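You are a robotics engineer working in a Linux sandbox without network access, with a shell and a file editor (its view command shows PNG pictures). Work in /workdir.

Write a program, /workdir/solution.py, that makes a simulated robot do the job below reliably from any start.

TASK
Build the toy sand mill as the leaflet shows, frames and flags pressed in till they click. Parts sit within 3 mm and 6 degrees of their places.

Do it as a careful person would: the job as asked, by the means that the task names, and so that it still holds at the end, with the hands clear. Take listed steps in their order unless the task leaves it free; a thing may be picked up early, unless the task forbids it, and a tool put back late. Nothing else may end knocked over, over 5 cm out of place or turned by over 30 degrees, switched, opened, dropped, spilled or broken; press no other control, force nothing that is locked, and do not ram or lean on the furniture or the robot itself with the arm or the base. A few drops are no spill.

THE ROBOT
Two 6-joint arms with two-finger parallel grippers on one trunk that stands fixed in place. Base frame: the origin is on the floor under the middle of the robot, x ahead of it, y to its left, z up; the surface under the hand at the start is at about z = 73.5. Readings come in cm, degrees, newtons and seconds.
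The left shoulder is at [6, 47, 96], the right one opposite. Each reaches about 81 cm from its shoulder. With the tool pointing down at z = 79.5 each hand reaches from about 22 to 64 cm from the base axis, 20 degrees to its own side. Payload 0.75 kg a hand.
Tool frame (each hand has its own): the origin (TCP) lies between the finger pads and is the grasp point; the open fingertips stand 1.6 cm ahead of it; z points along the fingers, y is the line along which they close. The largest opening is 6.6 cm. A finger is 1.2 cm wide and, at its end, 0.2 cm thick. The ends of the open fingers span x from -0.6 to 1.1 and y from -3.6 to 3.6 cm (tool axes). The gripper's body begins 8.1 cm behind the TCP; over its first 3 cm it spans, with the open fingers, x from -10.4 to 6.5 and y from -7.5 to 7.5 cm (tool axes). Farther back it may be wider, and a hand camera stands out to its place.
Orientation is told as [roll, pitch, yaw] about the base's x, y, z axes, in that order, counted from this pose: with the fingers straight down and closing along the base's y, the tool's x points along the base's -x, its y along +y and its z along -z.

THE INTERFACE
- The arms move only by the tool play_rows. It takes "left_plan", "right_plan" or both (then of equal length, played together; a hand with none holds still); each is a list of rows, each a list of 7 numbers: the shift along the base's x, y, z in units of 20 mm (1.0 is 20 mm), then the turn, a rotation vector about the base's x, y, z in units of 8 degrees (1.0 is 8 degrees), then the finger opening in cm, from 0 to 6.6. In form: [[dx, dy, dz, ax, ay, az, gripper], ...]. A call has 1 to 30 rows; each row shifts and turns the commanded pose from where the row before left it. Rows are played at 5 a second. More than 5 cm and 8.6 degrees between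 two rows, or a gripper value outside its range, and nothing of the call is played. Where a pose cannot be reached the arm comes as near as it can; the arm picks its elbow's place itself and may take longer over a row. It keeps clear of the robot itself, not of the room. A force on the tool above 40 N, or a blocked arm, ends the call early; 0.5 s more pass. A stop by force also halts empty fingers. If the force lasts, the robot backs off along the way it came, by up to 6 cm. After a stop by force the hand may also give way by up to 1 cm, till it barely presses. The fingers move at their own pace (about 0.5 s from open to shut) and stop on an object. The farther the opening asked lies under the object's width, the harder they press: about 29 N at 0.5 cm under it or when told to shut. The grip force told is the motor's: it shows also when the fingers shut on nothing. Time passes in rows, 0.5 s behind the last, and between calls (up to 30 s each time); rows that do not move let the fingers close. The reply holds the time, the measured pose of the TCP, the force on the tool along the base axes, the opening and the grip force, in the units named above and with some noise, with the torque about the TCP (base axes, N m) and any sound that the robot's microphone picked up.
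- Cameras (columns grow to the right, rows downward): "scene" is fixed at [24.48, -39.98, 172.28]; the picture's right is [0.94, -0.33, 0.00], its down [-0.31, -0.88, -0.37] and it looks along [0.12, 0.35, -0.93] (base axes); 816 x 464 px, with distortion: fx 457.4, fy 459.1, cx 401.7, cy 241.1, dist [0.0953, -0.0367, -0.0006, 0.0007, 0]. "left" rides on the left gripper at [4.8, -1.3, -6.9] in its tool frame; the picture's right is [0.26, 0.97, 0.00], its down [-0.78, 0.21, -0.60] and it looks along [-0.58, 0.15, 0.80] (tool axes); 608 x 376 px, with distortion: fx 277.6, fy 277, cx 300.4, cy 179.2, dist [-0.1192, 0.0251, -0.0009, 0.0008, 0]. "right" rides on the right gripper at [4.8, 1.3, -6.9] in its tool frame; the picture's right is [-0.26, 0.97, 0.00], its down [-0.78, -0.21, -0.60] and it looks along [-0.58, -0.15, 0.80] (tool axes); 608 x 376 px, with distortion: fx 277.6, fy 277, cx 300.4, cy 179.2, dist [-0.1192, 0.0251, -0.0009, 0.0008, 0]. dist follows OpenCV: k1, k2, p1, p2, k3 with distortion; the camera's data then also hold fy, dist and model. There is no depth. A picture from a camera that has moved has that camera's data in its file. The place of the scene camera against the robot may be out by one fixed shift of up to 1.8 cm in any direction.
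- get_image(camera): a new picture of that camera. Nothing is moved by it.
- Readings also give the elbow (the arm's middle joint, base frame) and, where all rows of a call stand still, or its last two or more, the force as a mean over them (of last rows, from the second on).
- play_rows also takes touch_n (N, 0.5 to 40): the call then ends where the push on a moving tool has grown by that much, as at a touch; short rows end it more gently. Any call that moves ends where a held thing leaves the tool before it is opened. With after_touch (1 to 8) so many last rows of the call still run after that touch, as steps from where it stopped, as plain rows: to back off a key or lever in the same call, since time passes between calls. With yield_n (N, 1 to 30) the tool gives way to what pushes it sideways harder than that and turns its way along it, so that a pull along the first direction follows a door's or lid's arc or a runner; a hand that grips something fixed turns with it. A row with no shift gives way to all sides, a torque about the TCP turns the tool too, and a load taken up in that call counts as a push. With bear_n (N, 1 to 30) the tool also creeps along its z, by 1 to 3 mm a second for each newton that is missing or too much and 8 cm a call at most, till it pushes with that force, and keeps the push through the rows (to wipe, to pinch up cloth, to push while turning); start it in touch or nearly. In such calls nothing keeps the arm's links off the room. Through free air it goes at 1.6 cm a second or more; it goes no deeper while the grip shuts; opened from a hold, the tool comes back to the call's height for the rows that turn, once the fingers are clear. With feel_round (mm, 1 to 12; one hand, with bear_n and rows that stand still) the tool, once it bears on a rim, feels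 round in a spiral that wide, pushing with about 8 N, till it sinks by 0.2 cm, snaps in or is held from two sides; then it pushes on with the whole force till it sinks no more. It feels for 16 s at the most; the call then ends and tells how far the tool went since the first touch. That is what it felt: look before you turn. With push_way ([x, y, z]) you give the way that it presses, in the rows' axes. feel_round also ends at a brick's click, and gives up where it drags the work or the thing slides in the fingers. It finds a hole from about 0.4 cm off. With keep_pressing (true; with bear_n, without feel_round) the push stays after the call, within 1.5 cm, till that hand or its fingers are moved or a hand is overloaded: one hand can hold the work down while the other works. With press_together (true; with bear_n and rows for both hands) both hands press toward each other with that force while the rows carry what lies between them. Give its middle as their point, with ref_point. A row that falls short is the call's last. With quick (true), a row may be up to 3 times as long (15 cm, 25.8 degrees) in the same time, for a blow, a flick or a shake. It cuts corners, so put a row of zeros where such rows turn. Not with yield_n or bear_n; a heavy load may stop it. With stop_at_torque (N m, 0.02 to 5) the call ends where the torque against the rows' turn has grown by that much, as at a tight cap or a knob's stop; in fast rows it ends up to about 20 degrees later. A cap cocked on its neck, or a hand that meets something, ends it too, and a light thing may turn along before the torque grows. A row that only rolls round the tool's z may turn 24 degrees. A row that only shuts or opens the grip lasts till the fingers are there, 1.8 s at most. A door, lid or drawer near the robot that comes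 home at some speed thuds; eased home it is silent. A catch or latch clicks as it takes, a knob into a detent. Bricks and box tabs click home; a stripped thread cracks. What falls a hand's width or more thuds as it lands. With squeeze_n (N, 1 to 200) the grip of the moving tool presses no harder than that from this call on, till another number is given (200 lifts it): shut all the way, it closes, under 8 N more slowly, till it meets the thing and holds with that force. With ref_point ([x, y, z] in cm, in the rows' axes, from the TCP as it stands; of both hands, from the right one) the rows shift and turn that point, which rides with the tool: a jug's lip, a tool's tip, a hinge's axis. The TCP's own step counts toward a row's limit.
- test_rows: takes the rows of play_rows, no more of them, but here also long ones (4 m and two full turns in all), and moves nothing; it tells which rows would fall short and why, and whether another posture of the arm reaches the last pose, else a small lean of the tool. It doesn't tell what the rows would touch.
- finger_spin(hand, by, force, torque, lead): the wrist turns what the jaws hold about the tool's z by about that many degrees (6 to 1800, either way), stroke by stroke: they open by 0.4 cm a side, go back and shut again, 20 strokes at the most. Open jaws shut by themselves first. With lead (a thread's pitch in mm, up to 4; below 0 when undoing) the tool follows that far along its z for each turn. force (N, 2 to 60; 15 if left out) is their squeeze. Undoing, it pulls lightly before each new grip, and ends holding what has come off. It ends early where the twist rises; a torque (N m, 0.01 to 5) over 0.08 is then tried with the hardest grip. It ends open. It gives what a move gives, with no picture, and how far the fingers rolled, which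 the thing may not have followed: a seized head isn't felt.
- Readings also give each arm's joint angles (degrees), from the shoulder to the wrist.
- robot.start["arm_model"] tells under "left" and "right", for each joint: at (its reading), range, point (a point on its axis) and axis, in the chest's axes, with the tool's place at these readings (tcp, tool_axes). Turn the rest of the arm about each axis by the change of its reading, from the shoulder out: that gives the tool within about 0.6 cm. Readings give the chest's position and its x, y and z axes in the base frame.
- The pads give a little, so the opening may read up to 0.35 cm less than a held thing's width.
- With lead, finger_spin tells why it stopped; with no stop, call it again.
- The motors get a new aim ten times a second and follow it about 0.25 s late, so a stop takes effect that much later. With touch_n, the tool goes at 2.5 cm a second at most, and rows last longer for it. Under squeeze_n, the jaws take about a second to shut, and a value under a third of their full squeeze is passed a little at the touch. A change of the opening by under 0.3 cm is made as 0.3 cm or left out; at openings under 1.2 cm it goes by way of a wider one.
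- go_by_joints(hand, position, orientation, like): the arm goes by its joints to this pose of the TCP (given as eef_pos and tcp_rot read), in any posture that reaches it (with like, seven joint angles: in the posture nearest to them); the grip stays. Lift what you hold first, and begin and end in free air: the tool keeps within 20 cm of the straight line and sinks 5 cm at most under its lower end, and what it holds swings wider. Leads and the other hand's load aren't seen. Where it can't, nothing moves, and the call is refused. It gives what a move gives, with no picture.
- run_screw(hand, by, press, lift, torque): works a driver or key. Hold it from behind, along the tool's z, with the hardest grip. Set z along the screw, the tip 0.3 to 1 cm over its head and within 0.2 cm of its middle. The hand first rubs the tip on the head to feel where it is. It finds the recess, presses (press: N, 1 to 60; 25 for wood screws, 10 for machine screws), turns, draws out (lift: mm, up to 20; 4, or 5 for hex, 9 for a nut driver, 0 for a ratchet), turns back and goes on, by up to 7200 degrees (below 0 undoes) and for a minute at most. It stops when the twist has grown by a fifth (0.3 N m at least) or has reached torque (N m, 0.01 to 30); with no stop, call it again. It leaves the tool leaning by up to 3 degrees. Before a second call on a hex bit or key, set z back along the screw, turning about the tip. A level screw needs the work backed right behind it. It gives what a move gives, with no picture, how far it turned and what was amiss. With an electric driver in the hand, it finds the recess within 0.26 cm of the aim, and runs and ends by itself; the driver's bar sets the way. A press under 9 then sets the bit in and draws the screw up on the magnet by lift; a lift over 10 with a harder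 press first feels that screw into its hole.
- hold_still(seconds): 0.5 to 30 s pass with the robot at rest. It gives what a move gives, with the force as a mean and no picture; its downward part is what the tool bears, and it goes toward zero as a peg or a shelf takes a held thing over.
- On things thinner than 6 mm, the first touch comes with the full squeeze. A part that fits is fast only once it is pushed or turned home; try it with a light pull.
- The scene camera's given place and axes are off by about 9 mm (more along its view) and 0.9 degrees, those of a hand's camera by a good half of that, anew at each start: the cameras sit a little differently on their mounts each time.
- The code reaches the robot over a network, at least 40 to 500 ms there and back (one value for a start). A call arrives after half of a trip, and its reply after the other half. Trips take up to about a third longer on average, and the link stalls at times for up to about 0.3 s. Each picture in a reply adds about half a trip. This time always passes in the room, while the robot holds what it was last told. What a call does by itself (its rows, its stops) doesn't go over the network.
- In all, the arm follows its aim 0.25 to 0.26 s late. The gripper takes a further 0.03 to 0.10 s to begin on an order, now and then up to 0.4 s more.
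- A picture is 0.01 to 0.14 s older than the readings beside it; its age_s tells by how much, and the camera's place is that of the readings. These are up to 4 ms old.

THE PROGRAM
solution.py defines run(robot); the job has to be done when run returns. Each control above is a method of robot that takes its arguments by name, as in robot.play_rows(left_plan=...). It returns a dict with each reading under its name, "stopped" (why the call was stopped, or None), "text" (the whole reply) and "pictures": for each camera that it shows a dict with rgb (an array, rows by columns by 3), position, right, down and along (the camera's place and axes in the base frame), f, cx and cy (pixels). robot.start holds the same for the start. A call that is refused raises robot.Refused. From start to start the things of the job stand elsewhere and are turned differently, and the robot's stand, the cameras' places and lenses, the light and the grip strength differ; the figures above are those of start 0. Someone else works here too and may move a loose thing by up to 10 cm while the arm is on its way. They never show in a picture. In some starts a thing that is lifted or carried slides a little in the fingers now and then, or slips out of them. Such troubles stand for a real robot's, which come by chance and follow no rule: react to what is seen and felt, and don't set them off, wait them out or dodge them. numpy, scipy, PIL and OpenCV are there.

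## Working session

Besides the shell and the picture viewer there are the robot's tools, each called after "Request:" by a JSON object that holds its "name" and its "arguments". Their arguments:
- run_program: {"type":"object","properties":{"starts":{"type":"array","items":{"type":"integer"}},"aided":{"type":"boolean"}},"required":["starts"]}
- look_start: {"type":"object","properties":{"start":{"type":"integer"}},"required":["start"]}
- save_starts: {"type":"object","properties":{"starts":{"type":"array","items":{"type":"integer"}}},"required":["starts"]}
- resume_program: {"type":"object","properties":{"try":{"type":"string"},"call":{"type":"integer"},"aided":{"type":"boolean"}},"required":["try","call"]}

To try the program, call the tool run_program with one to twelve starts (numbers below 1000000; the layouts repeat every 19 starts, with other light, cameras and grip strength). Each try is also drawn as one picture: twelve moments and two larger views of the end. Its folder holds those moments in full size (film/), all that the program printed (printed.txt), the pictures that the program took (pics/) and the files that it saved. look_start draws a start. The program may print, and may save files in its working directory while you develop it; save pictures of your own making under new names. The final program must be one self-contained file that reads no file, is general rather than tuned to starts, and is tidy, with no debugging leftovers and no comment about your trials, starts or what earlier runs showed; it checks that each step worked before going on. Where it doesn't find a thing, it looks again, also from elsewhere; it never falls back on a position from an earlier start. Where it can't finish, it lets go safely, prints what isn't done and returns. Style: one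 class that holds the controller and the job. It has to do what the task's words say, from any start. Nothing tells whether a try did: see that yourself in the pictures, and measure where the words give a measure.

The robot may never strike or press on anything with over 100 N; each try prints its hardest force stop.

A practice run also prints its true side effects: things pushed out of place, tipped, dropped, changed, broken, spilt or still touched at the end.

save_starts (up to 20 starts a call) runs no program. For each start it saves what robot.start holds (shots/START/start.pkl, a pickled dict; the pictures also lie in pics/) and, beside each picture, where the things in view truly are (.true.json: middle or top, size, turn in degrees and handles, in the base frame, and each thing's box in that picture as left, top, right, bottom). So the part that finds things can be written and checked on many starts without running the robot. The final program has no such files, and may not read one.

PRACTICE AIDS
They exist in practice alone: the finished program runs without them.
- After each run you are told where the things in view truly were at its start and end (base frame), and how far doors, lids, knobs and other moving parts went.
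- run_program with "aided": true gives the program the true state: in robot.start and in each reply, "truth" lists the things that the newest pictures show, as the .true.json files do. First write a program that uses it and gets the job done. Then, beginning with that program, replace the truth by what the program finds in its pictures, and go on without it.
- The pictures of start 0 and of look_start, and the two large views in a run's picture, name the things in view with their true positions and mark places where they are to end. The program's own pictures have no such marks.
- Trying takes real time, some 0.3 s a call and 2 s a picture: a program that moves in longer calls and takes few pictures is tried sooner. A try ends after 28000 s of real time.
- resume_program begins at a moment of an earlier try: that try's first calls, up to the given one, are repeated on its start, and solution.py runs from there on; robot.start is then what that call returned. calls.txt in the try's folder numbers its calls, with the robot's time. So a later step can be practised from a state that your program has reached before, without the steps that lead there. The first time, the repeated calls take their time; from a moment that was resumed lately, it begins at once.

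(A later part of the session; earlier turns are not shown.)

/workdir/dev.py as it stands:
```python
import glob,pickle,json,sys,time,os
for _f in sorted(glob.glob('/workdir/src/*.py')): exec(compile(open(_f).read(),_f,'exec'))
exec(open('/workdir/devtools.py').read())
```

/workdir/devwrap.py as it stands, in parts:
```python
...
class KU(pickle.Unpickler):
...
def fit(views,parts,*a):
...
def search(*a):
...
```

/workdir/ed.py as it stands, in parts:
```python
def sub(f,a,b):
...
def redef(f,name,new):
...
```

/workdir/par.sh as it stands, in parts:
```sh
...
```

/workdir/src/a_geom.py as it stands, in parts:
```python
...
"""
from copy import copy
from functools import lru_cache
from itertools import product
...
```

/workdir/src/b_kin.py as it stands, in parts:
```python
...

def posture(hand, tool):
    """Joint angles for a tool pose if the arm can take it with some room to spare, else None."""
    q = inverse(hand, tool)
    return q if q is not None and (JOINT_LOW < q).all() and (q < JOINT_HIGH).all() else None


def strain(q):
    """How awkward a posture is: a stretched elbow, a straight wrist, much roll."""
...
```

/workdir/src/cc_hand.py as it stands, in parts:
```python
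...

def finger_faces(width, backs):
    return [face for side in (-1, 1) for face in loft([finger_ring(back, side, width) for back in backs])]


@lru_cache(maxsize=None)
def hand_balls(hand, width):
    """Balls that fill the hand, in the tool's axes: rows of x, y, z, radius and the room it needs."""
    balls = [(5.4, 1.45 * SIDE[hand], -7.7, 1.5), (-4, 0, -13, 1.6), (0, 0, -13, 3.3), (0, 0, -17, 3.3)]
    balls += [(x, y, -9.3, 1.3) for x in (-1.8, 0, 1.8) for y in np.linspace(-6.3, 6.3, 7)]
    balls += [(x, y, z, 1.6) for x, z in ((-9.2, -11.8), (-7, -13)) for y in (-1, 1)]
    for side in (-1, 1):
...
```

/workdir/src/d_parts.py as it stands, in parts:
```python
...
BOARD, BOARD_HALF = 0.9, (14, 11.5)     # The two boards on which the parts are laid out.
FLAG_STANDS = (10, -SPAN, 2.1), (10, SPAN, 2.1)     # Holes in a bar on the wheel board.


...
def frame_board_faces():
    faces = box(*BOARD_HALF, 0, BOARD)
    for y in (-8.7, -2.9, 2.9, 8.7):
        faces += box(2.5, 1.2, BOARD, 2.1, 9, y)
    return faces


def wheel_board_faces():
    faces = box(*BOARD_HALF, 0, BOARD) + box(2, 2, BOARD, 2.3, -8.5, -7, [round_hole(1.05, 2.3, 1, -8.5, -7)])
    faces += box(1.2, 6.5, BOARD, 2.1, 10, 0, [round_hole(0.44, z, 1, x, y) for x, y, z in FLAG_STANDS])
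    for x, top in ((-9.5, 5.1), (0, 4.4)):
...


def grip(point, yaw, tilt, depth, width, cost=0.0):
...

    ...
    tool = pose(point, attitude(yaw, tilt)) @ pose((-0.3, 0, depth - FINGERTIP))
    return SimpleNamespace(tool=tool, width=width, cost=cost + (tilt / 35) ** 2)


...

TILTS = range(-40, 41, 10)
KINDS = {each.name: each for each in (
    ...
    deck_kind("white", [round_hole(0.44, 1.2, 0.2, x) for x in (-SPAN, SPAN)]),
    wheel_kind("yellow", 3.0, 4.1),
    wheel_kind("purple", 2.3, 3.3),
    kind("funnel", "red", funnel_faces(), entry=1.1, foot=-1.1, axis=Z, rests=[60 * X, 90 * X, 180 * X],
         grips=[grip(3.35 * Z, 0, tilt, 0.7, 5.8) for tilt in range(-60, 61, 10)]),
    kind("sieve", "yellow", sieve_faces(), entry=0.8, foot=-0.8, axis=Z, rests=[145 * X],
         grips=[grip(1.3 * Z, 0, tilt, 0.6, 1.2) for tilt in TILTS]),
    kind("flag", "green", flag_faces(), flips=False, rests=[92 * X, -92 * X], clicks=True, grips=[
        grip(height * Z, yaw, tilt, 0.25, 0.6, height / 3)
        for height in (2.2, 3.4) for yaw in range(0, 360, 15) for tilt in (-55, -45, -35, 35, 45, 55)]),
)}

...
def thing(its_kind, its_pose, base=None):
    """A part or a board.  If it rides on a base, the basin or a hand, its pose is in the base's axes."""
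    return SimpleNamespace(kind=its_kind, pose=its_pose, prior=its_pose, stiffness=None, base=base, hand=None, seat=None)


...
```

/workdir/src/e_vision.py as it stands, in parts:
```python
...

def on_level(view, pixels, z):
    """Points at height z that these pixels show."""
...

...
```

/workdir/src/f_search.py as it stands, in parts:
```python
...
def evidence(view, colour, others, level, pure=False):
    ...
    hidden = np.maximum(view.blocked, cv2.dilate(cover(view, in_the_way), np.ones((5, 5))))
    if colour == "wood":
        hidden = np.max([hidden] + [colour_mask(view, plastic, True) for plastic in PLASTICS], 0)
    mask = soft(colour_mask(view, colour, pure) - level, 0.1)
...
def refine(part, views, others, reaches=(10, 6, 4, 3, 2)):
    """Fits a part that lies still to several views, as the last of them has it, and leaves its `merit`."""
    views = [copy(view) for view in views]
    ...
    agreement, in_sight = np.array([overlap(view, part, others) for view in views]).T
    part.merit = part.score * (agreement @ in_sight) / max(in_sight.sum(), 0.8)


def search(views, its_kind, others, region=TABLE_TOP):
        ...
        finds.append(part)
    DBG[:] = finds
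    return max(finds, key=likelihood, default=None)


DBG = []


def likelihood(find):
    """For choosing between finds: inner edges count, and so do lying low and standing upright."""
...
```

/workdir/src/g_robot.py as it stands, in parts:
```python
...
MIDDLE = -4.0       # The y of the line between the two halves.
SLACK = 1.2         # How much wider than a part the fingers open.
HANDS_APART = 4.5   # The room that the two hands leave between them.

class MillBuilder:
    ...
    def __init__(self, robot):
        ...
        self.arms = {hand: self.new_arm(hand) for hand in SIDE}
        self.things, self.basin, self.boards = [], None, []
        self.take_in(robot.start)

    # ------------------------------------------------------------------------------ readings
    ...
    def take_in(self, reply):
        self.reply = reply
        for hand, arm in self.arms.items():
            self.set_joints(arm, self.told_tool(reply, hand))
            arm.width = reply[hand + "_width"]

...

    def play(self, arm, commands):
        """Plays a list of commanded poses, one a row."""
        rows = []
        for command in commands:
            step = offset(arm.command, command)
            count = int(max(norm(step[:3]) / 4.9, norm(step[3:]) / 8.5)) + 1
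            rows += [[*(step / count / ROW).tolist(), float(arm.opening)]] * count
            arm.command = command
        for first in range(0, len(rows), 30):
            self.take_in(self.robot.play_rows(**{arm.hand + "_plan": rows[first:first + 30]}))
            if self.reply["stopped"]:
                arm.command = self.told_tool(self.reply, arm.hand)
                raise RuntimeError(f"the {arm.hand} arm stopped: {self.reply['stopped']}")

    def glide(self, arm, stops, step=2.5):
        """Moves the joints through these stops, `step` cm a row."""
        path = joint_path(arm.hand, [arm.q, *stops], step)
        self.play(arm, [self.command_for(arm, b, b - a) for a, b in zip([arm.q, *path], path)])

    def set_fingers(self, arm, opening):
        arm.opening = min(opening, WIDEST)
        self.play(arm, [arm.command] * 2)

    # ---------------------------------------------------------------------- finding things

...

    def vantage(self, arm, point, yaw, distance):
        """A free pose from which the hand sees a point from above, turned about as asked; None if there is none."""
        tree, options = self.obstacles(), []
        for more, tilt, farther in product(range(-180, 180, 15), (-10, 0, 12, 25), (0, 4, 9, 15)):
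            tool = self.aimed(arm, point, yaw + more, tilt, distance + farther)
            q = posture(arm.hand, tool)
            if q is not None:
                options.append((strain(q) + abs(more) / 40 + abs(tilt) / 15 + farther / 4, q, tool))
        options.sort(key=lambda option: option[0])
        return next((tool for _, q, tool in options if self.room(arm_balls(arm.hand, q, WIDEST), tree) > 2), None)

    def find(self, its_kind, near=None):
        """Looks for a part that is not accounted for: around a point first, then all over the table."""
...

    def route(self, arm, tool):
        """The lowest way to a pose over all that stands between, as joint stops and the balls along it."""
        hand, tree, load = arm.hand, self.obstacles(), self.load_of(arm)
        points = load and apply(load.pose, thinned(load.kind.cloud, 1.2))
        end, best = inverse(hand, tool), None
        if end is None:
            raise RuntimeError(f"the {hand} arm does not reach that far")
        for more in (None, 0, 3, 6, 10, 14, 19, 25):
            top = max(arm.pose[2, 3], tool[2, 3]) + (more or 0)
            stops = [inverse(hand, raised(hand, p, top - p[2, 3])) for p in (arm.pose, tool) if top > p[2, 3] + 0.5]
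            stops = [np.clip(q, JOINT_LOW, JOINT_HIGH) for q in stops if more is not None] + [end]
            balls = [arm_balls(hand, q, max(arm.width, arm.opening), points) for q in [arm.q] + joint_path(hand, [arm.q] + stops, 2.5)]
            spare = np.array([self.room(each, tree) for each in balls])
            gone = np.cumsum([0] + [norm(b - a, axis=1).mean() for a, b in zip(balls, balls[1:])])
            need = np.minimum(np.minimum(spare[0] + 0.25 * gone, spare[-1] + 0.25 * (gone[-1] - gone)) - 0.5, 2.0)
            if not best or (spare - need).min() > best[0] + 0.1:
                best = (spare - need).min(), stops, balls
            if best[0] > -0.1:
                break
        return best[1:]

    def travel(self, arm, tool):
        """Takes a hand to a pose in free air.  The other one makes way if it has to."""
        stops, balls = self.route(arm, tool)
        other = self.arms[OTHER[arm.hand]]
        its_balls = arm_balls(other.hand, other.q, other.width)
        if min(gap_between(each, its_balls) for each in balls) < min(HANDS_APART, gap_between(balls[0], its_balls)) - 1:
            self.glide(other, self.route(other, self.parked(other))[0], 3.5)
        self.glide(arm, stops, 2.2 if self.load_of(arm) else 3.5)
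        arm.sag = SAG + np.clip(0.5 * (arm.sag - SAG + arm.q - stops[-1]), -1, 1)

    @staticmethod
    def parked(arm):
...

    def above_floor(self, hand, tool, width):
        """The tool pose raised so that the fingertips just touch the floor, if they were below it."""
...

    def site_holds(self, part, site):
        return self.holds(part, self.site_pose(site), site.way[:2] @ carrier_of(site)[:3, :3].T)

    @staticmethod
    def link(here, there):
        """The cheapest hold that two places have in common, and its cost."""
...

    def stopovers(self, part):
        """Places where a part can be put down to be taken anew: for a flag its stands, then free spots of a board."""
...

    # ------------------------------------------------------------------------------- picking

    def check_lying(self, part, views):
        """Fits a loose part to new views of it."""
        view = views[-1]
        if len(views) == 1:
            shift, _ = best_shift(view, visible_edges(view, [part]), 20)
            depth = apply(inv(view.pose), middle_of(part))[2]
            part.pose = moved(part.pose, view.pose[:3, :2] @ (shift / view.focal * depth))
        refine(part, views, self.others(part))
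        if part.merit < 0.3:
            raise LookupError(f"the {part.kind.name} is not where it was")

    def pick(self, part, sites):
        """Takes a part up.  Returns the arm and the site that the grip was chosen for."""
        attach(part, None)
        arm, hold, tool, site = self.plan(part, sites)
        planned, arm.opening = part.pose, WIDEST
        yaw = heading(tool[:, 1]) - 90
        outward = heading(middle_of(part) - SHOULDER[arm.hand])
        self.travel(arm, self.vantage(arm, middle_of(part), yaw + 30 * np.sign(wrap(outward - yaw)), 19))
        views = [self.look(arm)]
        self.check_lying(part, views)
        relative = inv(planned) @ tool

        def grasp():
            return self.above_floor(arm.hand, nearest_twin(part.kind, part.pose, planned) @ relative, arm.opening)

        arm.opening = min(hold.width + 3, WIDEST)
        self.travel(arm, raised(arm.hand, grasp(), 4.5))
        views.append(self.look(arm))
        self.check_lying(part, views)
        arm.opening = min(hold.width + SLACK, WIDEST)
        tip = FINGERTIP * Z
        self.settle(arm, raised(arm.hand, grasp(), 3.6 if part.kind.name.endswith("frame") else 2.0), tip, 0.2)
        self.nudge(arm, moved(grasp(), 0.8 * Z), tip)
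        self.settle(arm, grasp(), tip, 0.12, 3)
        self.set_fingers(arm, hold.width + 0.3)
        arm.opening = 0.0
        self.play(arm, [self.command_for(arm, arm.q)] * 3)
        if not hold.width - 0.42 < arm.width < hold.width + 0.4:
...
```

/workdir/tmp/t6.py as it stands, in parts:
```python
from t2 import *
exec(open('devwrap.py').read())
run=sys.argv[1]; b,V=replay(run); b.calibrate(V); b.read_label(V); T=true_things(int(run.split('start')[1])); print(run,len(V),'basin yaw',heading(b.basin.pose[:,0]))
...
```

View /workdir/tmp/m.png

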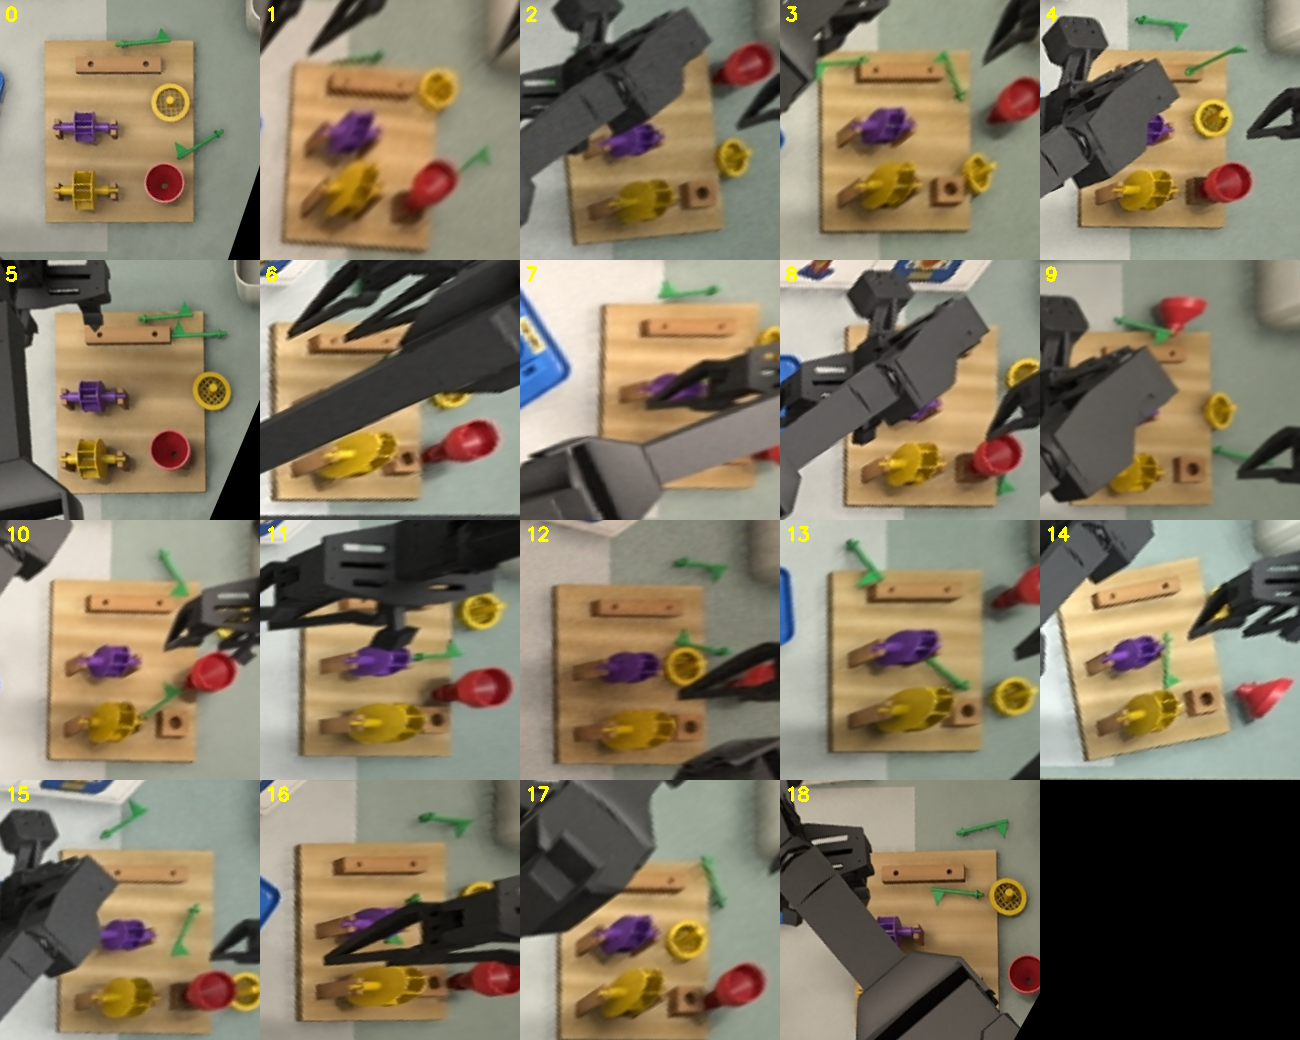

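```bash
cd /workdir && cp -r src tmp/src_v1 && cat > tmp/e1.py <<'E'
import sys; sys.path.insert(0,'/workdir')
from ed import *
# kinematics
redef('b_kin','posture','''
def posture(hand, tool):
    """Joint angles for a tool pose if the arm can take it with some room to spare, else None."""
    q = inverse(hand, tool)
    off_the_body = norm(tool[:2, 3] - HAND * tool[:2, 2]) > 20
    return q if q is not None and off_the_body and (JOINT_LOW < q).all() and (q < JOINT_HIGH).all() else None
''')
# parts
sub('d_parts','''FLAG_STANDS = (10, -SPAN, 2.1), (10, SPAN, 2.1)     # Holes in a bar on the wheel board.
''','''# Holes on the boards in which parts can stand.
FRAME_STANDS = [(9, y, 2.1) for y in (-8.7, -2.9, 2.9, 8.7)]
FLAG_STANDS = (10, -SPAN, 2.1), (10, SPAN, 2.1)
FUNNEL_STAND = -8.5, -7, 2.3
''')
sub('d_parts','''    for y in (-8.7, -2.9, 2.9, 8.7):
        faces += box(2.5, 1.2, BOARD, 2.1, 9, y)''','''    for x, y, z in FRAME_STANDS:
        faces += box(2.5, 1.2, BOARD, z, x, y, [slot_hole(1.04, 0.53, z, 1.05, x, y)])''')
sub('d_parts','''    faces = box(*BOARD_HALF, 0, BOARD) + box(2, 2, BOARD, 2.3, -8.5, -7, [round_hole(1.05, 2.3, 1, -8.5, -7)])
''','''    x, y, z = FUNNEL_STAND
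    faces = box(*BOARD_HALF, 0, BOARD) + box(2, 2, BOARD, z, x, y, [round_hole(1.05, z, 1, x, y)])
''')
sub('d_parts','''wheel_kind("yellow", 3.0, 4.1),
    wheel_kind("purple", 2.3, 3.3),''','''wheel_kind("yellow", 3.0, 5.0),
    wheel_kind("purple", 2.3, 4.2),''')
sub('d_parts','for tilt in range(-60, 61, 10)]),','for tilt in range(-100, 101, 10)]),')
sub('d_parts','''    kind("flag", "green", flag_faces(), flips=False, rests=[92 * X, -92 * X], clicks=True, grips=[
        grip(height * Z, yaw, tilt, 0.25, 0.6, height / 3)
        for height in (2.2, 3.4) for yaw in range(0, 360, 15) for tilt in (-55, -45, -35, 35, 45, 55)]),
''','''    kind("flag", "green", flag_faces(), flag_grips(), flips=False, rests=[92 * X, -92 * X], clicks=True),
''')
sub('d_parts','''TILTS = range(-40, 41, 10)''','''def flag_grips():
    """Grips on the pole: from all round for a flag that stands, and steeper ones for a flag that lies."""
    ways = [*product((2.2, 3.4), range(0, 360, 15), (35, 45, 55)),
            *product((1.6, 3.0, 4.4), (90, 270), (40, 50, 60, 75, 90, 105, 120))]
    return [grip(height * Z, yaw, sign * tilt, 0.25, 0.6, height / 3) for height, yaw, tilt in ways for sign in (-1, 1)]


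TILTS = range(-40, 41, 10)''')
sub('d_parts','cost=cost + (tilt / 35) ** 2)','cost=cost + min((tilt / 35) ** 2, 3))')
# vision, search
redef('e_vision','on_level','')
sub('f_search','''    DBG[:] = finds
''','')
sub('f_search','''DBG = []


''','')
sub('f_search','''    if colour == "wood":
        hidden''','''    if colour in ("wood", "blue"):
        hidden''')
sub('f_search','''    part.merit = part.score * (agreement @ in_sight) / max(in_sight.sum(), 0.8)
''','''    part.merit = part.score * (agreement @ in_sight) / max(in_sight.sum(), 0.8)
    part.last_merit = views[-1].score * agreement[-1]
''')
sub('f_search','''as the last of them has it, and leaves its `merit`."""''','''as the last of them has it, and rates the fit."""''')

G='g_robot'
sub(G,'''SLACK = 1.2         # How much wider than a part the fingers open.
''','''WORK_AREA = (27, -56), (50, 48)     # Where a part may be put down for a while.
SLACK, LEAST_SLACK = 1.2, 0.7       # How much wider than a part the fingers open.
''')
sub(G,'''        self.things, self.basin, self.boards = [], None, []
''','''        self.things, self.basin, self.boards = [], None, []
        self.clicked = False
''')
sub(G,'''        self.reply = reply
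''','''        self.reply = reply
        self.clicked |= any("heard" in line and ("snap" in line or "click" in line) for line in reply["text"].split("\\n"))
''')
redef(G,'play','''
    def play(self, arm, commands):
        """Plays a list of commanded poses, one a row."""
        rows = []
        for command in commands:
            step = offset(arm.command, command)
            count = int(max(norm(step[:3]) / 4.9, norm(step[3:]) / 8.5)) + 1
            rows += [[*(step / count / ROW).tolist(), float(arm.opening)]] * count
            arm.command = command
        for first in range(0, len(rows), 30):
            self.take_in(self.robot.play_rows(**{arm.hand + "_plan": rows[first:first + 30]}))
            why = self.reply["stopped"] or "out of reach" in self.reply["text"] and "out of reach"
            if why:
                self.reset_command(arm)
                raise RuntimeError(f"the {arm.hand} arm stopped short: {why}")

    def reset_command(self, arm):
        """Commands an arm to stay where it is, so that its command is known again."""
        arm.command = self.command_for(arm, arm.q)
        angles = Rotation.from_matrix(arm.command[:3, :3] @ DOWN).as_euler("xyz", degrees=True)
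        with suppress(self.robot.Refused):
            self.take_in(self.robot.go_by_joints(hand=arm.hand, position=arm.command[:3, 3].tolist(),
                                                 orientation=angles.tolist(), like=self.reply[arm.hand + "_joint angles"]))
''')
sub('a_geom','from copy import copy\n','from contextlib import suppress\nfrom copy import copy\n')
redef(G,'vantage','''
    def vantage(self, arm, point, yaw, distance):
        """A free pose from which the hand sees a point from above, turned about as asked, or None."""
        tree, options = self.obstacles(), []
        for more, tilt, farther in product(range(-180, 180, 15), (-10, 0, 12, 25), (0, 2, 4, 9, 15)):
            tool = self.aimed(arm, point, yaw + more, tilt, distance + farther)
            q = posture(arm.hand, tool)
            if q is not None and tool[2, 3] > TABLE + 12.5:
                options.append((strain(q) + abs(more) / 40 + abs(tilt) / 15 + farther / 4, q, tool))
        options.sort(key=lambda option: option[0])
        return next((tool for _, q, tool in options if self.room(arm_balls(arm.hand, q, WIDEST), tree) > 2), None)
''')
redef(G,'find','''
    def find(self, its_kind, near=None, known=None):
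        """Looks for a part that is none of the known things: around a point first, then all over the table."""
        arms = [arm for arm in self.arms.values() if not self.load_of(arm)]
        stops = [(arm, tool) for arm in arms for tool in self.survey_poses(arm)]
        if near is not None:
            arms.sort(key=lambda arm: norm(near - SHOULDER[arm.hand]))
            point = np.r_[near[:2], TABLE + 1]
            stops[:0] = [(arm, self.vantage(arm, point, heading(point - SHOULDER[arm.hand]) + more, 34))
                         for arm in arms for more in (0, 70, -70)]
        views, tree = [], self.obstacles()
        for arm, tool in stops:
            if tool is None or self.room(arm_balls(arm.hand, inverse(arm.hand, tool), WIDEST), tree) < 1:
                continue
            arm.opening = WIDEST
            self.travel(arm, tool)
            views.append(self.look(arm))
            part = search(views[-3:], its_kind, known or self.things) if len(views) > 1 else None
            if convincing(part):
                return part
        raise RuntimeError(f"no {its_kind.name} was found")

    def find_again(self, part):
        """Looks for a part, or for the basin with all that is in it, that is not where it was."""
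        known = [each for each in self.others(part) if each.base is not part]
        found = self.find(part.kind, middle_of(part), known)
        part.pose, part.base, part.lost = nearest_twin(part.kind, found.pose, place_of(part)), None, False

    @staticmethod
    def lose(part, why):
        attach(part, None)
        part.lost = True
        raise RuntimeError(f"the {part.kind.name} {why}")
''')
sub('d_parts','''    return SimpleNamespace(kind=its_kind, pose=its_pose, prior=its_pose, stiffness=None, base=base, hand=None, seat=None)''',
'''    return SimpleNamespace(kind=its_kind, pose=its_pose, base=base, seat=None, lost=False, stiffness=None, hand=None)''')
redef(G,'route','''
    def route(self, arm, tool):
        """The lowest way to a pose over all that stands between: joint stops, and whether the other arm is clear."""
        hand, tree, load = arm.hand, self.obstacles(), self.load_of(arm)
        other, width = self.arms[OTHER[hand]], max(arm.width, arm.opening)
        its_balls = arm_balls(other.hand, other.q, other.width)
        points = load and apply(load.pose, thinned(load.kind.cloud, 1.2))
        end, best = inverse(hand, tool), None
        if end is None:
            raise RuntimeError(f"the {hand} arm does not reach that far")
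        for more in (None, 0, 3, 6, 10, 14, 19, 25):
            top = max(arm.pose[2, 3], tool[2, 3]) + (more or 0)
            stops = [inverse(hand, raised(hand, p, top - p[2, 3])) for p in (arm.pose, tool) if top > p[2, 3] + 0.5]
            stops = [np.clip(q, JOINT_LOW, JOINT_HIGH) for q in stops if more is not None] + [end]
            balls = [arm_balls(hand, q, width, points) for q in [arm.q] + joint_path(hand, [arm.q] + stops, 2.5)]
            gaps = np.array([gap_between(each, its_balls) for each in balls])
            clear = gaps.min() > min(HANDS_APART, gaps[0]) - 1
            spare = np.array([self.room(each, tree) for each in balls])
            gone = np.cumsum([0] + [norm(b - a, axis=1).mean() for a, b in zip(balls, balls[1:])])
            need = np.minimum(np.minimum(spare[0] + 0.25 * gone, spare[-1] + 0.25 * (gone[-1] - gone)) - 0.5, 2.0)
            margin = min((spare - need).min(), 0) + (0 if clear or load else gaps.min() - HANDS_APART)
            if not best or margin > best[0] + 0.1:
                best = margin, stops, clear
            if best[0] > -0.1:
                break
        return best[1:]
''')
redef(G,'travel','''
    def travel(self, arm, tool):
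        """Takes a hand to a pose in free air.  The other one makes way if it has to."""
        stops, clear = self.route(arm, tool)
        if not clear:
            other = self.arms[OTHER[arm.hand]]
            self.glide(other, self.route(other, self.parked(other))[0], 3.0)
            stops, _ = self.route(arm, tool)
        self.glide(arm, stops, 2.2 if self.load_of(arm) else 3.5)
        arm.sag = SAG + np.clip(0.5 * (arm.sag - SAG + arm.q - stops[-1]), -1, 1)
''')
redef(G,'settle','''
    def settle(self, arm, tool, point, tolerance, tries=4):
        """Steps till the point is within the tolerance and the hand is straight."""
        for _ in range(tries):
            error = self.nudge(arm, tool, point)
            if norm(error[:2]) < tolerance and abs(error[2]) < tolerance and norm(error[3:]) < 1:
                break
''')
redef(G,'shift','''
    def creep(self, arm, tool, point):
        """Closes the last gap to a pose.  The joints go on the way they came, so their friction does not tell."""
        for share in (0.6, 0.9, 1, 1):
            error = apply(tool, point) - apply(arm.pose, point)
            if norm(error[:2]) < 0.04 and abs(error[2]) < 0.08:
                break
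            self.play(arm, [moved(arm.command, part * share * error) for part in (0.5, 1)])
''')
# planning
redef(G,'site','''
    def site(its_pose, base=None, supports=()):
        """A place for a part, in the axes of its base."""
        return SimpleNamespace(pose=its_pose, base=base, supports=supports)
''')
redef(G,'above_floor','''
    def way_in(self, part, site, hand):
        """The shifts from a site through which a hand brings a part: from above and from its own side.

        The funnel and the sieve come down beside the mill and go in level, under a pennant.
        """
        along, across = carrier_of(site)[:3, :2].T
        inward = unit((SHOULDER[hand] - self.site_pose(site)[:3, 3]) * (1, 1, 0))
        sideways = np.cross(Z, inward)
        lead = 0.8 * inward + np.copysign(0.65, sideways @ along) * sideways
        way = [1.6 * lead + 2.2 * Z, 1.1 * lead + 0.9 * Z]
        if site.base is self.basin and part.kind.name in ("funnel", "sieve"):
            beside = along + np.copysign(3.2, across @ inward) * across
            way = [beside + 4.5 * Z, beside + 0.55 * Z, 0.55 * beside + 0.4 * Z]
        return np.array(way + [0.55 * lead + 0.38 * Z]) + part.kind.entry * Z

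    def above_floor(self, hand, tool, width):
        """The tool pose raised so that the fingertips just touch the floor, if they were below it."""
        tips = apply(tool, fingertips(width))
        return moved(tool, np.clip((self.floor(tips) - tips[:, 2]).max(), 0, 0.6) * Z)
'''.replace('self, hand, tool, width','self, tool, width'))
sub('cc_hand','''def finger_faces(''','''@lru_cache(maxsize=None)
def fingertips(width):
    return np.vstack([finger_ring(0, side, width) for side in (-1, 1)])


def finger_faces(''')
redef(G,'holds','''
    def holds(self, part, place, ways, slack, grips=None, least=-0.2):
        """The hands and grips that can hold a part in this place and along each hand's way, with cost and tool pose."""
        place = levelled(part.kind, place)
        tree, around, found = self.obstacles(part, [thing(part.kind, place)]), self.obstacles(part), {}
        for hand, (number, each) in product(ways, enumerate(grips or part.kind.grips)):
            width, options = min(each.width + slack, WIDEST), []
            for twin in part.kind.twins:
                tool = place @ twin @ each.tool
                if tool[2, 2] < -0.42 and abs(tool[2, 1]) < 0.65 and posture(hand, tool) is not None:
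                    stops = [self.above_floor(tool, width)] + [moved(tool, shift) for shift in ways[hand]]
                    joints = [posture(hand, stop) for stop in stops]
                    cost = max(map(strain, joints)) + 2 * (1 + tool[2, 2]) + 12 * tool[2, 1] ** 2 + each.cost / 2
                    options.append((cost, tool, joints))
            best = np.inf
            for cost, tool, joints in sorted(options, key=lambda option: option[0]):
                if cost >= best:
                    break
                spare = self.room(arm_balls(hand, joints[0], width), tree)
                for q in joints[1:] if spare > least else ():
                    spare = min(spare, self.room(arm_balls(hand, q, each.width), around))
                cost += 14 * max(0.4 - spare, 0) ** 2
                if spare > least and cost < best:
                    best, found[hand, number] = cost, SimpleNamespace(cost=cost, tool=tool)
        return found
''')
redef(G,'site_holds','''
    def site_holds(self, part, site):
        ways = {hand: self.way_in(part, site, hand)[:-1] for hand in SIDE}
        return self.holds(part, self.site_pose(site), ways, LEAST_SLACK if site.base is self.basin else SLACK)
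''')
redef(G,'stopovers','''
    def free_spots(self, part):
        """Level spots with room around them, the best first, each with the height of its floor."""
        (near, right), (far, left) = WORK_AREA
        spots = np.array([(x, y, TABLE + 2) for x in range(near, far) for y in range(right, left)])
        room = np.minimum(self.obstacles(part).query(spots)[0], 10)
        for board in self.boards:
            edge = np.abs((np.abs(apply(inv(board.pose), spots)[:, :2]) - BOARD_HALF).max(1))
            room[edge < 0.5 * (part.kind.mesh.high - part.kind.mesh.low).max()] = 0
        shoulder = min(SHOULDER.values(), key=lambda each: norm(each - middle_of(part)))
        merit = room - 0.4 * np.maximum(np.abs(norm((spots - shoulder)[:, :2], axis=1) - 40) - 6, 0)
        merit -= 0.04 * norm(spots - middle_of(part), axis=1)
        for _ in range(2):
            spot = spots[merit.argmax()]
            merit[norm(spots - spot, axis=1) < 8] = -np.inf
            yield np.r_[spot[:2], self.floor(spot[None])]

    def stopovers(self, part):
        """Batches of places where a part can be put down to be taken anew: in its stands, then on free spots."""
        its_kind, tree = part.kind, self.obstacles(part)
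        board, stands, yaws = {"flag": (1, FLAG_STANDS, range(0, 360, 45)), "funnel": (1, [FUNNEL_STAND], [0]),
                               "frame": (0, FRAME_STANDS, [90])}.get(its_kind.name.split()[-1], (0, (), ()))
        board = self.boards[board]
        yield [self.site(pose(stand, turn(yaw * Z)), board) for stand in stands for yaw in yaws
               if tree.query(apply(board.pose, stand + 1.5 * Z))[0] > 1.3]
        places = [place for rest, place in resting_poses(its_kind, 45) if rest or not stands]
        for spot in self.free_spots(part):
            yield [self.site(moved(place, spot - np.r_[apply(place, its_kind.mesh.middle)[:2], TABLE]))
                   for place in places]
''')
redef(G,'plan','''
    def plan(self, part, goal):
        """The next move of a part toward a site: the arm, the grip, the tool pose and where it goes first."""
        here = self.holds(part, place_of(part), dict.fromkeys(SIDE, [2.5 * Z]), SLACK)
        ends = [SimpleNamespace(site=goal, holds=self.site_holds(part, goal), cost=0.0)]

        def cheapest(start):
            return min(((self.link(start, end.holds)[0] + end.cost, k) for k, end in enumerate(ends)))

        for batch in self.stopovers(part) if here and part is not self.basin else ():
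            if cheapest(here)[0] < 14 + 10 * (len(ends) > 1):
                break
            stops = [SimpleNamespace(site=site, holds=self.site_holds(part, site), cost=np.inf) for site in batch]
            ends += stops
            for stop in ends[1:] * 2:
                stop.cost = min(stop.cost, cheapest(stop.holds)[0] + 4)
        cost, best = cheapest(here)
        if cost == np.inf:
            self.lose(part, "cannot be taken to its place from where it seems to lie")
        hand, number = key = self.link(here, ends[best].holds)[1]
        return self.arms[hand], part.kind.grips[number], here[key].tool, ends[best].site
''')
s=open('src/g_robot.py').read()
s=s[:s.index('    # ------------------------------------------------------------------------------- picking')]
s+='''    # ------------------------------------------------------------------------------- picking

    def spot(self, part, view):
        """Finds a loose part in a close view, where it was or nearby."""
        others, middle = self.others(part), middle_of(part)
        shift, _ = best_shift(view, visible_edges(view, [part]), 16)
        shift = view.pose[:3, :2] @ (shift / view.focal * apply(inv(view.pose), middle)[2])
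        finds = [thing(part.kind, moved(part.pose, shift)) for _ in range(2)]
        for find, reaches in zip(finds, ((10, 6, 4, 3, 2), (4, 4, 3, 2))):
            refine(find, [view], others, reaches)
        best = max(finds, key=likelihood)
        rival = search([view], part.kind, others, middle[:2] + [[-12], [12]])
        if rival and likelihood(rival) > 1.25 * likelihood(best):
            best = rival
        if best.merit < 0.28:
            self.lose(part, "is not where it was")
        part.pose = nearest_twin(part.kind, best.pose, part.pose)

    def come_near(self, part, goal):
        """Plans a move and looks at the part from close by, anew if that shows it elsewhere."""
        for _ in range(3):
            arm, hold, tool, site = self.plan(part, goal)
            planned, middle, yaw = part.pose, middle_of(part), heading(tool[:, 1]) - 90
            yaw += np.copysign(30, wrap(heading(middle - SHOULDER[arm.hand]) - yaw))
            vantage, arm.opening = self.vantage(arm, middle, yaw, 19), WIDEST
            self.travel(arm, raised(arm.hand, tool, 10) if vantage is None else vantage)
            view = self.look(arm)
            self.spot(part, view)
            if (misfit(part.kind, part.pose, planned) < (2, 20)).all():
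                arm.hold = hold
                return arm, tool, site, view
        return self.lose(part, "looks different each time")

    @staticmethod
    def grasp(part, hold, planned):
        """The tool pose for a grip that is most like the planned one, with the fingers side by side if they nearly are."""
        tool = nearest_twin(part.kind, part.pose, planned @ inv(hold.tool)) @ hold.tool
        tips, closing = tool @ pose(FINGERTIP * Z), tool[:3, 1]
        if abs(closing[2]) < 0.3:
            tips = moved(tips, vector=swing(closing, closing * (1, 1, 0)))
        return tips @ pose(-FINGERTIP * Z)

    def pick(self, part, goal):
        """Takes a part up.  Returns the arm and the site that the grip was chosen for."""
        attach(part, None)
        arm, tool, site, view = self.come_near(part, goal)
        hold, tip = arm.hold, FINGERTIP * Z
        arm.opening = min(hold.width + 3, WIDEST)
        self.travel(arm, raised(arm.hand, self.grasp(part, hold, tool), 4.5))
        refine(part, [view, self.look(arm)], self.others(part))
        if part.last_merit < 0.25:
            self.lose(part, "is no longer where it was")
        tool, arm.opening = self.grasp(part, hold, tool), min(hold.width + SLACK, WIDEST)
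        self.settle(arm, raised(arm.hand, tool, 3.6 if part.kind.name.endswith("frame") else 2.2), tip, 0.25)
        for height in (1.3, 0.6, 0, 0):
            error = self.nudge(arm, moved(tool, height * Z), tip)
            if error[2] < -0.7:
                self.lose(part, "is in the way of the fingers")
            if not height and norm(error[:3]) < 0.13:
                break
        self.set_fingers(arm, hold.width + 0.3)
        arm.opening = 0.0
        self.play(arm, [self.command_for(arm, arm.q)] * 3)
        if not self.holding(arm):
            self.lose(part, "was not caught by the fingers")
        out = part.pose[:3, 2] if part.pose[2, 2] > 0.98 and part.kind.axis is not X else Z
        part.origin = self.site(part.pose)
        attach(part, arm)
        self.lift(arm, (part.kind.entry + 1.5) * out)
        if not self.holding(arm):
            self.lose(part, "slipped out of the fingers")
        loosen(part, (0.4, 0.15, 0.4), 8)
        fit([self.look(arm)], [part], (16, 10, 6, 4, 3, 2))
        return arm, site

    @staticmethod
    def holding(arm):
        return arm.opening == 0 and abs(arm.width - arm.hold.width) < 0.42

    # ------------------------------------------------------------------------------- placing

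    def post_helper(self, worker, point, tools):
        """Takes the other hand to where it sees the work from the side.  Returns it, or None if there is no such pose."""
        helper, tree, options = self.arms[OTHER[worker.hand]], self.obstacles(), []
        joints = [worker.q] + [inverse(worker.hand, tool) for tool in tools]
        busy = np.vstack([arm_balls(worker.hand, q, worker.width) for q in joints if q is not None])
        own = heading(point - (tools[0] @ worker.mount)[:3, 3])
        for yaw, tilt, distance in product(range(0, 360, 15), (20, 30, 40), (21, 25, 29, 34)):
            tool = self.aimed(helper, point, yaw, tilt, distance)
            q = posture(helper.hand, tool)
            if q is not None:
                cost = strain(q) + 2 * np.cos(np.radians(yaw - own)) ** 2 + distance / 5 - tilt / 20
                options.append((cost + norm(q - helper.q) / 150, q, tool))
        helper.opening = WIDEST
        for _, q, tool in sorted(options, key=lambda option: option[0]):
            balls = arm_balls(helper.hand, q, WIDEST)
            if gap_between(balls, busy) > HANDS_APART and self.room(balls, tree) > 2 and self.route(helper, tool)[1]:
                self.travel(helper, tool)
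                return helper
        return None

    def sight(self, arm, helper, part, base):
        """Fits a part, and the base with all that is in it, to a view from each hand."""
        views = [self.look(each) for each in (helper, arm) if each]
        if helper:
            loosen(views[0], 0.3, 0.7)
        group = [each for each in self.group(base) if each is not part]
        level = pose((*base.pose[:2, 3], TABLE), turn(heading(base.pose[:, 0]) * Z))
        for each in group:
            if each.seat is not None:
                loosen(each, (0.08, 0.08, 0.04), 0.7, nearest_twin(each.kind, each.seat, each.pose))
        loosen(base, (0.5, 0.5, 0.25), (0.6, 0.6, 4), level)
        loosen(part, 0.3, 5)
        fit(views, group + [part], (12, 7, 4, 3, 2, 1.5), 3.0)
        if views[-1].score < 0.3 and base is self.basin:
            self.lose(base, "is not where it was")

    def place(self, arm, part, site):
        """Sets the held part into a site, presses it home, lets go and looks whether it sits."""
        its_kind, base, way = part.kind, site.base, self.way_in(part, site, arm.hand)
        grip_now = SimpleNamespace(tool=inv(part.pose), width=arm.hold.width, cost=0.0)
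        found = self.holds(part, self.site_pose(site), {arm.hand: way[:-1]}, LEAST_SLACK, [grip_now], -0.7)
        if not found:
            raise RuntimeError(f"the {its_kind.name} sits in the fingers so that it cannot be put in")
        wanted = found[arm.hand, 0].tool @ part.pose

        def tool_at(shift):
            return moved(nearest_twin(its_kind, self.site_pose(site), wanted), shift) @ inv(part.pose)

        self.travel(arm, tool_at(way[0]))
        helper = base and self.post_helper(arm, self.site_pose(site)[:3, 3], [tool_at(0 * Z), tool_at(way[1])])
        for aside in 0.18 * np.array([0 * Z, 0 * Z, X, -X, Y, -Y]):
            for shift in way[1:]:
                if base:
                    self.sight(arm, helper, part, base)
                self.settle(arm, tool_at(shift + aside), apply(part.pose, its_kind.foot), 0.3, 1 + 2 * (norm(shift[:2]) > 1))
            if self.insert(arm, part, tool_at(aside), its_kind.clicks and base is self.basin) or not base:
                break
            self.lift(arm, (tool_at(way[-1])[2, 3] - arm.pose[2, 3]) * Z)
            self.nudge(arm, tool_at(way[1]), 0 * Z)
        else:
            raise RuntimeError(f"the {its_kind.name} does not go in")
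        self.let_go(arm, part, base)
        if base:
            if self.clicked:
                part.pose = nearest_twin(its_kind, site.pose, part.pose)
            self.sight(arm, helper, part, base)
            shift, rotation = misfit(its_kind, place_of(part), self.site_pose(site))
            if base is self.basin and not self.clicked and (shift > 0.3 or rotation > 5):
                raise RuntimeError(f"the {its_kind.name} sits {10 * shift:.0f} mm and {rotation:.0f} degrees off")

    def insert(self, arm, part, home, click):
        """Lowers the held part till the tool is home, and presses: lightly, or till it clicks.  Says whether it went in.

        At first only the shoulder moves, which draws the part a little toward it; the aim allows for that.
        """
        foot, entry = apply(part.pose, part.kind.foot), part.kind.entry
        reach = apply(home, foot) - SHOULDER[arm.hand]
        self.creep(arm, moved(home, np.r_[-0.3 * reach[2] * reach[:2] / (reach[:2] @ reach[:2]), entry + 0.15]), foot)

        def height():
            return (apply(arm.pose, foot) - apply(home, foot))[2]

        self.clicked = False
        levels, step = np.linspace(entry + 0.15, 0, int((entry + 0.15) / 0.55) + 2, retstep=True)
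        for level in levels[1:]:
            if entry - level < 1.6:
                self.play(arm, [raised(arm.hand, arm.command, step * k / 3) for k in (1, 2, 3)])
            else:
                self.nudge(arm, moved(home, level * Z), foot)
            if height() > level + 0.6:
                return False
        q, point = inverse(arm.hand, moved(arm.pose, -max(height(), 0) * Z)), apply(arm.pose, foot)
        for force in (3, 8, 12, 16) if click else (2.5,):
            if not self.clicked:
                self.push(arm, q, point, -force * Z)
        went_in = self.clicked if click else height() < 0.35
        self.push(arm, arm.q, point, 0 * Z)
        return went_in

    def let_go(self, arm, part, base):
        """Opens the fingers as far as there is room, and draws them back from the part."""
        tree = self.obstacles()
        width = min(arm.hold.width + SLACK, WIDEST)
        tight = self.room(arm_balls(arm.hand, arm.q, width), tree) < 0.1
        attach(part, base)
        self.set_fingers(arm, arm.hold.width + LEAST_SLACK if tight else width)
        self.draw_back(arm)

    def draw_back(self, arm):
        """Takes the open fingers off the work, the way that has the most room."""
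        tree = self.obstacles()

        def room_along(way):
            joints = [inverse(arm.hand, moved(arm.pose, way * distance)) for distance in (1, 2, 3, 4.5)]
            return sum(-9 if q is None else min(self.room(arm_balls(arm.hand, q, arm.width), tree), 0.5) for q in joints)

        self.lift(arm, 4.5 * max((-arm.pose[:3, 2], Z, unit(Z - arm.pose[:3, 2])), key=room_along))

    # ------------------------------------------------------------------------------- the job

    def free_hands(self):
        """After a mishap: a part that is still held goes back where it came from, and shut fingers open."""
        for arm in self.arms.values():
            part = self.load_of(arm)
            if part and self.holding(arm):
                self.place(arm, part, part.origin)
            elif part or arm.opening == 0:
                if part:
                    attach(part, None)
                    part.lost = True
                self.set_fingers(arm, max(arm.width, arm.hold.width) + SLACK)
                self.draw_back(arm)

    def bring(self, part, goal):
        """Gets a part into a site, by way of stopovers if it has to, and anew after a mishap."""
        for _ in range(8):
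            try:
                self.free_hands()
                for each in (self.basin, part):
                    if each.lost:
                        self.find_again(each)
                arm, site = self.pick(part, goal)
                self.place(arm, part, site)
                if site is goal:
                    return
            except RuntimeError as mishap:
                self.report(mishap)
        raise RuntimeError(f"the {part.kind.name} did not get to its place")

    @staticmethod
    def report(text):
        print(text)

    def set_basin(self):
        """Step 1: stands the basin between the boards, where both hands reach it."""
        left, right = (apply(board.pose, (-BOARD_HALF[0], side * BOARD_HALF[1], 0))
                       for board, side in zip(self.boards, (-1, 1)))
        x, y = max(left[0] + 5, right[0] + 5, 35), np.clip(MIDDLE, right[1] + 11, left[1] - 10.5)
        self.bring(self.basin, self.site(pose((x, y, TABLE), turn(-45 * Z))))

    def steps(self):
        """The leaflet's further steps, as a kind, a place in the basin and what it sits on."""
        away = np.sign(self.basin.pose[:3, 0] @ (self.basin.pose[:3, 3] - SHOULDER["left"]))
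        for name, height, support in LEAFLET:
            first = SPAN * (1 if name == "flag" else away)
            for x in (first, -first) if KINDS[name].clicks else (0,):
                yield KINDS[name], pose((x, 0, height)), support

    def do_step(self, its_kind, seat, support):
        if not any(each.kind is its_kind and each.seat is None for each in self.things):
            self.things.append(self.find(its_kind))
        part = next(each for each in self.things if each.kind is its_kind and each.seat is None)
        supports = [each for each in self.things if each.kind.name == support and each.seat is not None]
        self.bring(part, self.site(seat, self.basin, supports))
        part.seat, part.pose = seat, nearest_twin(its_kind, part.pose, seat)

    def build(self):
        self.survey()
        self.set_basin()
        for step in self.steps():
            self.do_step(*step)
        for arm in self.arms.values():
            self.park(arm)


def run(robot):
    MillBuilder(robot).build()
'''
open('src/g_robot.py','w').write(s)
E
python tmp/e1.py && cat > tmp/t7.py <<'E'
import sys; sys.path.insert(0,'/workdir')
from dev import *
exec(open('devwrap.py').read())
class Dry(MillBuilder):
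    def __init__(s,f):
        vars(s).update(KU(open(f,'rb')).load())
        for t in s.things: t.lost=False
    def survey(s): pass
    def park(s,a): pass
    def find_again(s,p): raise SystemExit('LOST')
    def pick(s,part,goal):
        attach(part,None); t0=time.time(); arm,hold,tool,site=s.plan(part,goal)
        key=(arm.hand,[g is hold for g in part.kind.grips].index(True)); e=s.site_holds(part,site)[key]; a=s.holds(part,part.pose,dict.fromkeys(SIDE, [2.5 * Z]),SLACK)[key]
        if a.cost+e.cost>3 or part.kind.axis is X: print(' %-12s'%part.kind.name,arm.hand[0],ts(tool),'c%.1f'%a.cost,'->',ts(e.tool),'c%.1f'%e.cost,'' if site is goal else 'VIA','%.1fs'%(time.time()-t0))
        return arm,site
    def place(s,arm,part,site): part.base,part.pose=site.base,site.pose
print(sys.argv[1]); Dry(f'tmp/s_{sys.argv[1]}.pkl').build()
E
./par.sh tmp/t7.py 009_start9 009_start10 009_start14 010_start0 2>&1 | cut -c1-175; grep -n "joint" runs/010_start0/calls.txt | head -2; python - <<'E'
import pickle
s=pickle.load(open('/workdir/shots/0/start.pkl','rb')); print([k for k in s]); print(s['text'][:200])
E
```

```text
009_start9
 basin        r [51.2 -4.5 75.9] yaw60 tilt10 roll0 c4.4 -> [32.1 -1.  75.9] yaw45 tilt10 roll0 c4.0  1.0s
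 yellow wheel r [ 34.8 -27.6  80.7] yaw-0 tilt-0 roll0 c0.4 -> [35.2 -3.8 82. ] yaw45 tilt-0 roll0 c1.3  0.3s
 purple wheel r [ 44.3 -27.7  79.9] yaw-0 tilt-0 roll1 c0.4 -> [35.2 -3.8 89.8] yaw45 tilt-0 roll0 c0.8  0.3s
 flag         r [ 58.8 -31.8  75.7] yaw72 tilt31 roll-14 c5.8 -> [37.2 -7.8 94.2] yaw-135 tilt-45 roll0 c5.1  2.0s
 flag         r [ 37.9 -47.5  75.8] yaw-112 tilt-36 roll-1 c1.6 -> [31.6 -1.5 94.1] yaw45 tilt40 roll0 c2.4  2.3s
 funnel       r [ 61.6 -37.8  77.1] yaw-14 tilt-4 roll0 c2.0 -> [ 40.3 -54.7  77.3] yaw45 tilt10 roll0 c2.1 VIA 5.0s
009_start10
 yellow wheel r [ 30.1 -18.2  80.7] yaw-1 tilt-0 roll2 c0.5 -> [35.2 -0.2 82. ] yaw45 tilt-0 roll0 c1.3  0.3s
 purple wheel r [ 39.7 -18.4  79.9] yaw-0 tilt-0 roll1 c0.4 -> [34.7 -0.7 89.7] yaw45 tilt15 roll0 c0.8  0.3s
 flag         r [ 55.4 -30.3  75.5] yaw25 tilt29 roll12 c3.2 -> [36.9 -4.  94. ] yaw-150 tilt-55 roll0 c4.0  2.4s
 flag         r [ 32.1 -25.8  76.1] yaw126 tilt-26 roll0 c3.0 -> [ 41.  -53.6  75.1] yaw-90 tilt-28 roll0 c2.5 VIA 18.9s
 flag         r [ 41.  -51.9  75.1] yaw-90 tilt52 roll0 c3.4 -> [ 50.  -28.1  78. ] yaw-45 tilt-40 roll0 c1.5 VIA 15.5s
 flag         r [ 49.5 -26.3  78.7] yaw75 tilt-35 roll0 c1.3 -> [31.   2.8 94.4] yaw165 tilt-35 roll0 c2.2  3.6s
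009_start14
 basin        l [49.8 -0.4 75.7] yaw158 tilt-20 roll0 c4.1 -> [31.6 -0.6 75.7] yaw135 tilt-20 roll0 c3.9  0.8s
 yellow wheel r [ 32.  -26.3  80.8] yaw11 tilt-0 roll1 c0.4 -> [35.2 -3.8 82. ] yaw45 tilt-0 roll0 c1.3  0.3s
 purple wheel r [ 41.3 -24.4  80. ] yaw11 tilt-0 roll1 c0.4 -> [35.2 -3.8 89.8] yaw45 tilt-0 roll0 c0.8  0.3s
 flag         r [ 41.8 -32.4  76. ] yaw-176 tilt-44 roll-6 c4.0 -> [ 52.3 -30.6  78.3] yaw-79 tilt50 roll0 c2.9 VIA 14.6s
 flag         r [ 52.4 -31.9  79.1] yaw86 tilt35 roll0 c1.8 -> [37.5 -7.2 94.8] yaw30 tilt35 roll0 c2.1  2.8s
 flag         r [ 62.6 -21.3  75.6] yaw2 tilt13 roll6 c2.0 -> [ 47.1 -54.5  75.5] yaw45 tilt13 roll-0 c2.0 VIA 17.1s
 flag         r [ 48.3 -53.3  74.8] yaw45 tilt-47 roll-0 c1.9 -> [31.5 -1.6 94.7] yaw45 tilt45 roll0 c3.2  2.1s
010_start0
 yellow wheel r [ 35.1 -27.6  80.6] yaw0 tilt-0 roll1 c0.4 -> [35.4 -3.8 82. ] yaw45 tilt-0 roll0 c1.3  0.2s
 purple wheel r [ 44.6 -27.5  79.9] yaw1 tilt-0 roll1 c0.4 -> [35.4 -3.8 89.8] yaw45 tilt-0 roll0 c0.8  0.2s
 flag         r [ 42.4 -45.2  75.5] yaw123 tilt-28 roll-3 c2.3 -> [37.4 -7.4 94.5] yaw30 tilt55 roll0 c4.4  1.9s
 flag         r [ 58.1 -35.6  75.9] yaw97 tilt48 roll7 c2.7 -> [ 54.  -26.9  78.5] yaw105 tilt-45 roll0 c1.9 VIA 15.3s
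 flag         r [ 54.1 -28.5  79.1] yaw75 tilt35 roll0 c1.7 -> [31.8 -1.3 94.8] yaw30 tilt35 roll0 c2.1  3.0s
['stopped', 'text', 'time', 'left_eef_pos', 'left_tcp_rot', 'left_wrist_force', 'left_moment', 'left_width', 'left_grasp_force', 'left_joint angles', 'left_elbow', 'right_eef_pos', 'right_tcp_rot', 'right_wrist_force', 'right_moment', 'right_width', 'right_grasp_force', 'right_joint angles', 'right_elbow', 'chest position', 'chest axes', 'pictures', 'arm_model']
time: 0.0
left_eef_pos: [33.52, 10.98, 103.51]
left_tcp_rot: [0.7, 0.6, -0.1]
left_wrist_force: [-0.6, -0.2, -0.3]
left_moment: [0.01, -0.01, -0.03]
left_width: 6.59
left_grasp_force: 0.0
left_joint a
```

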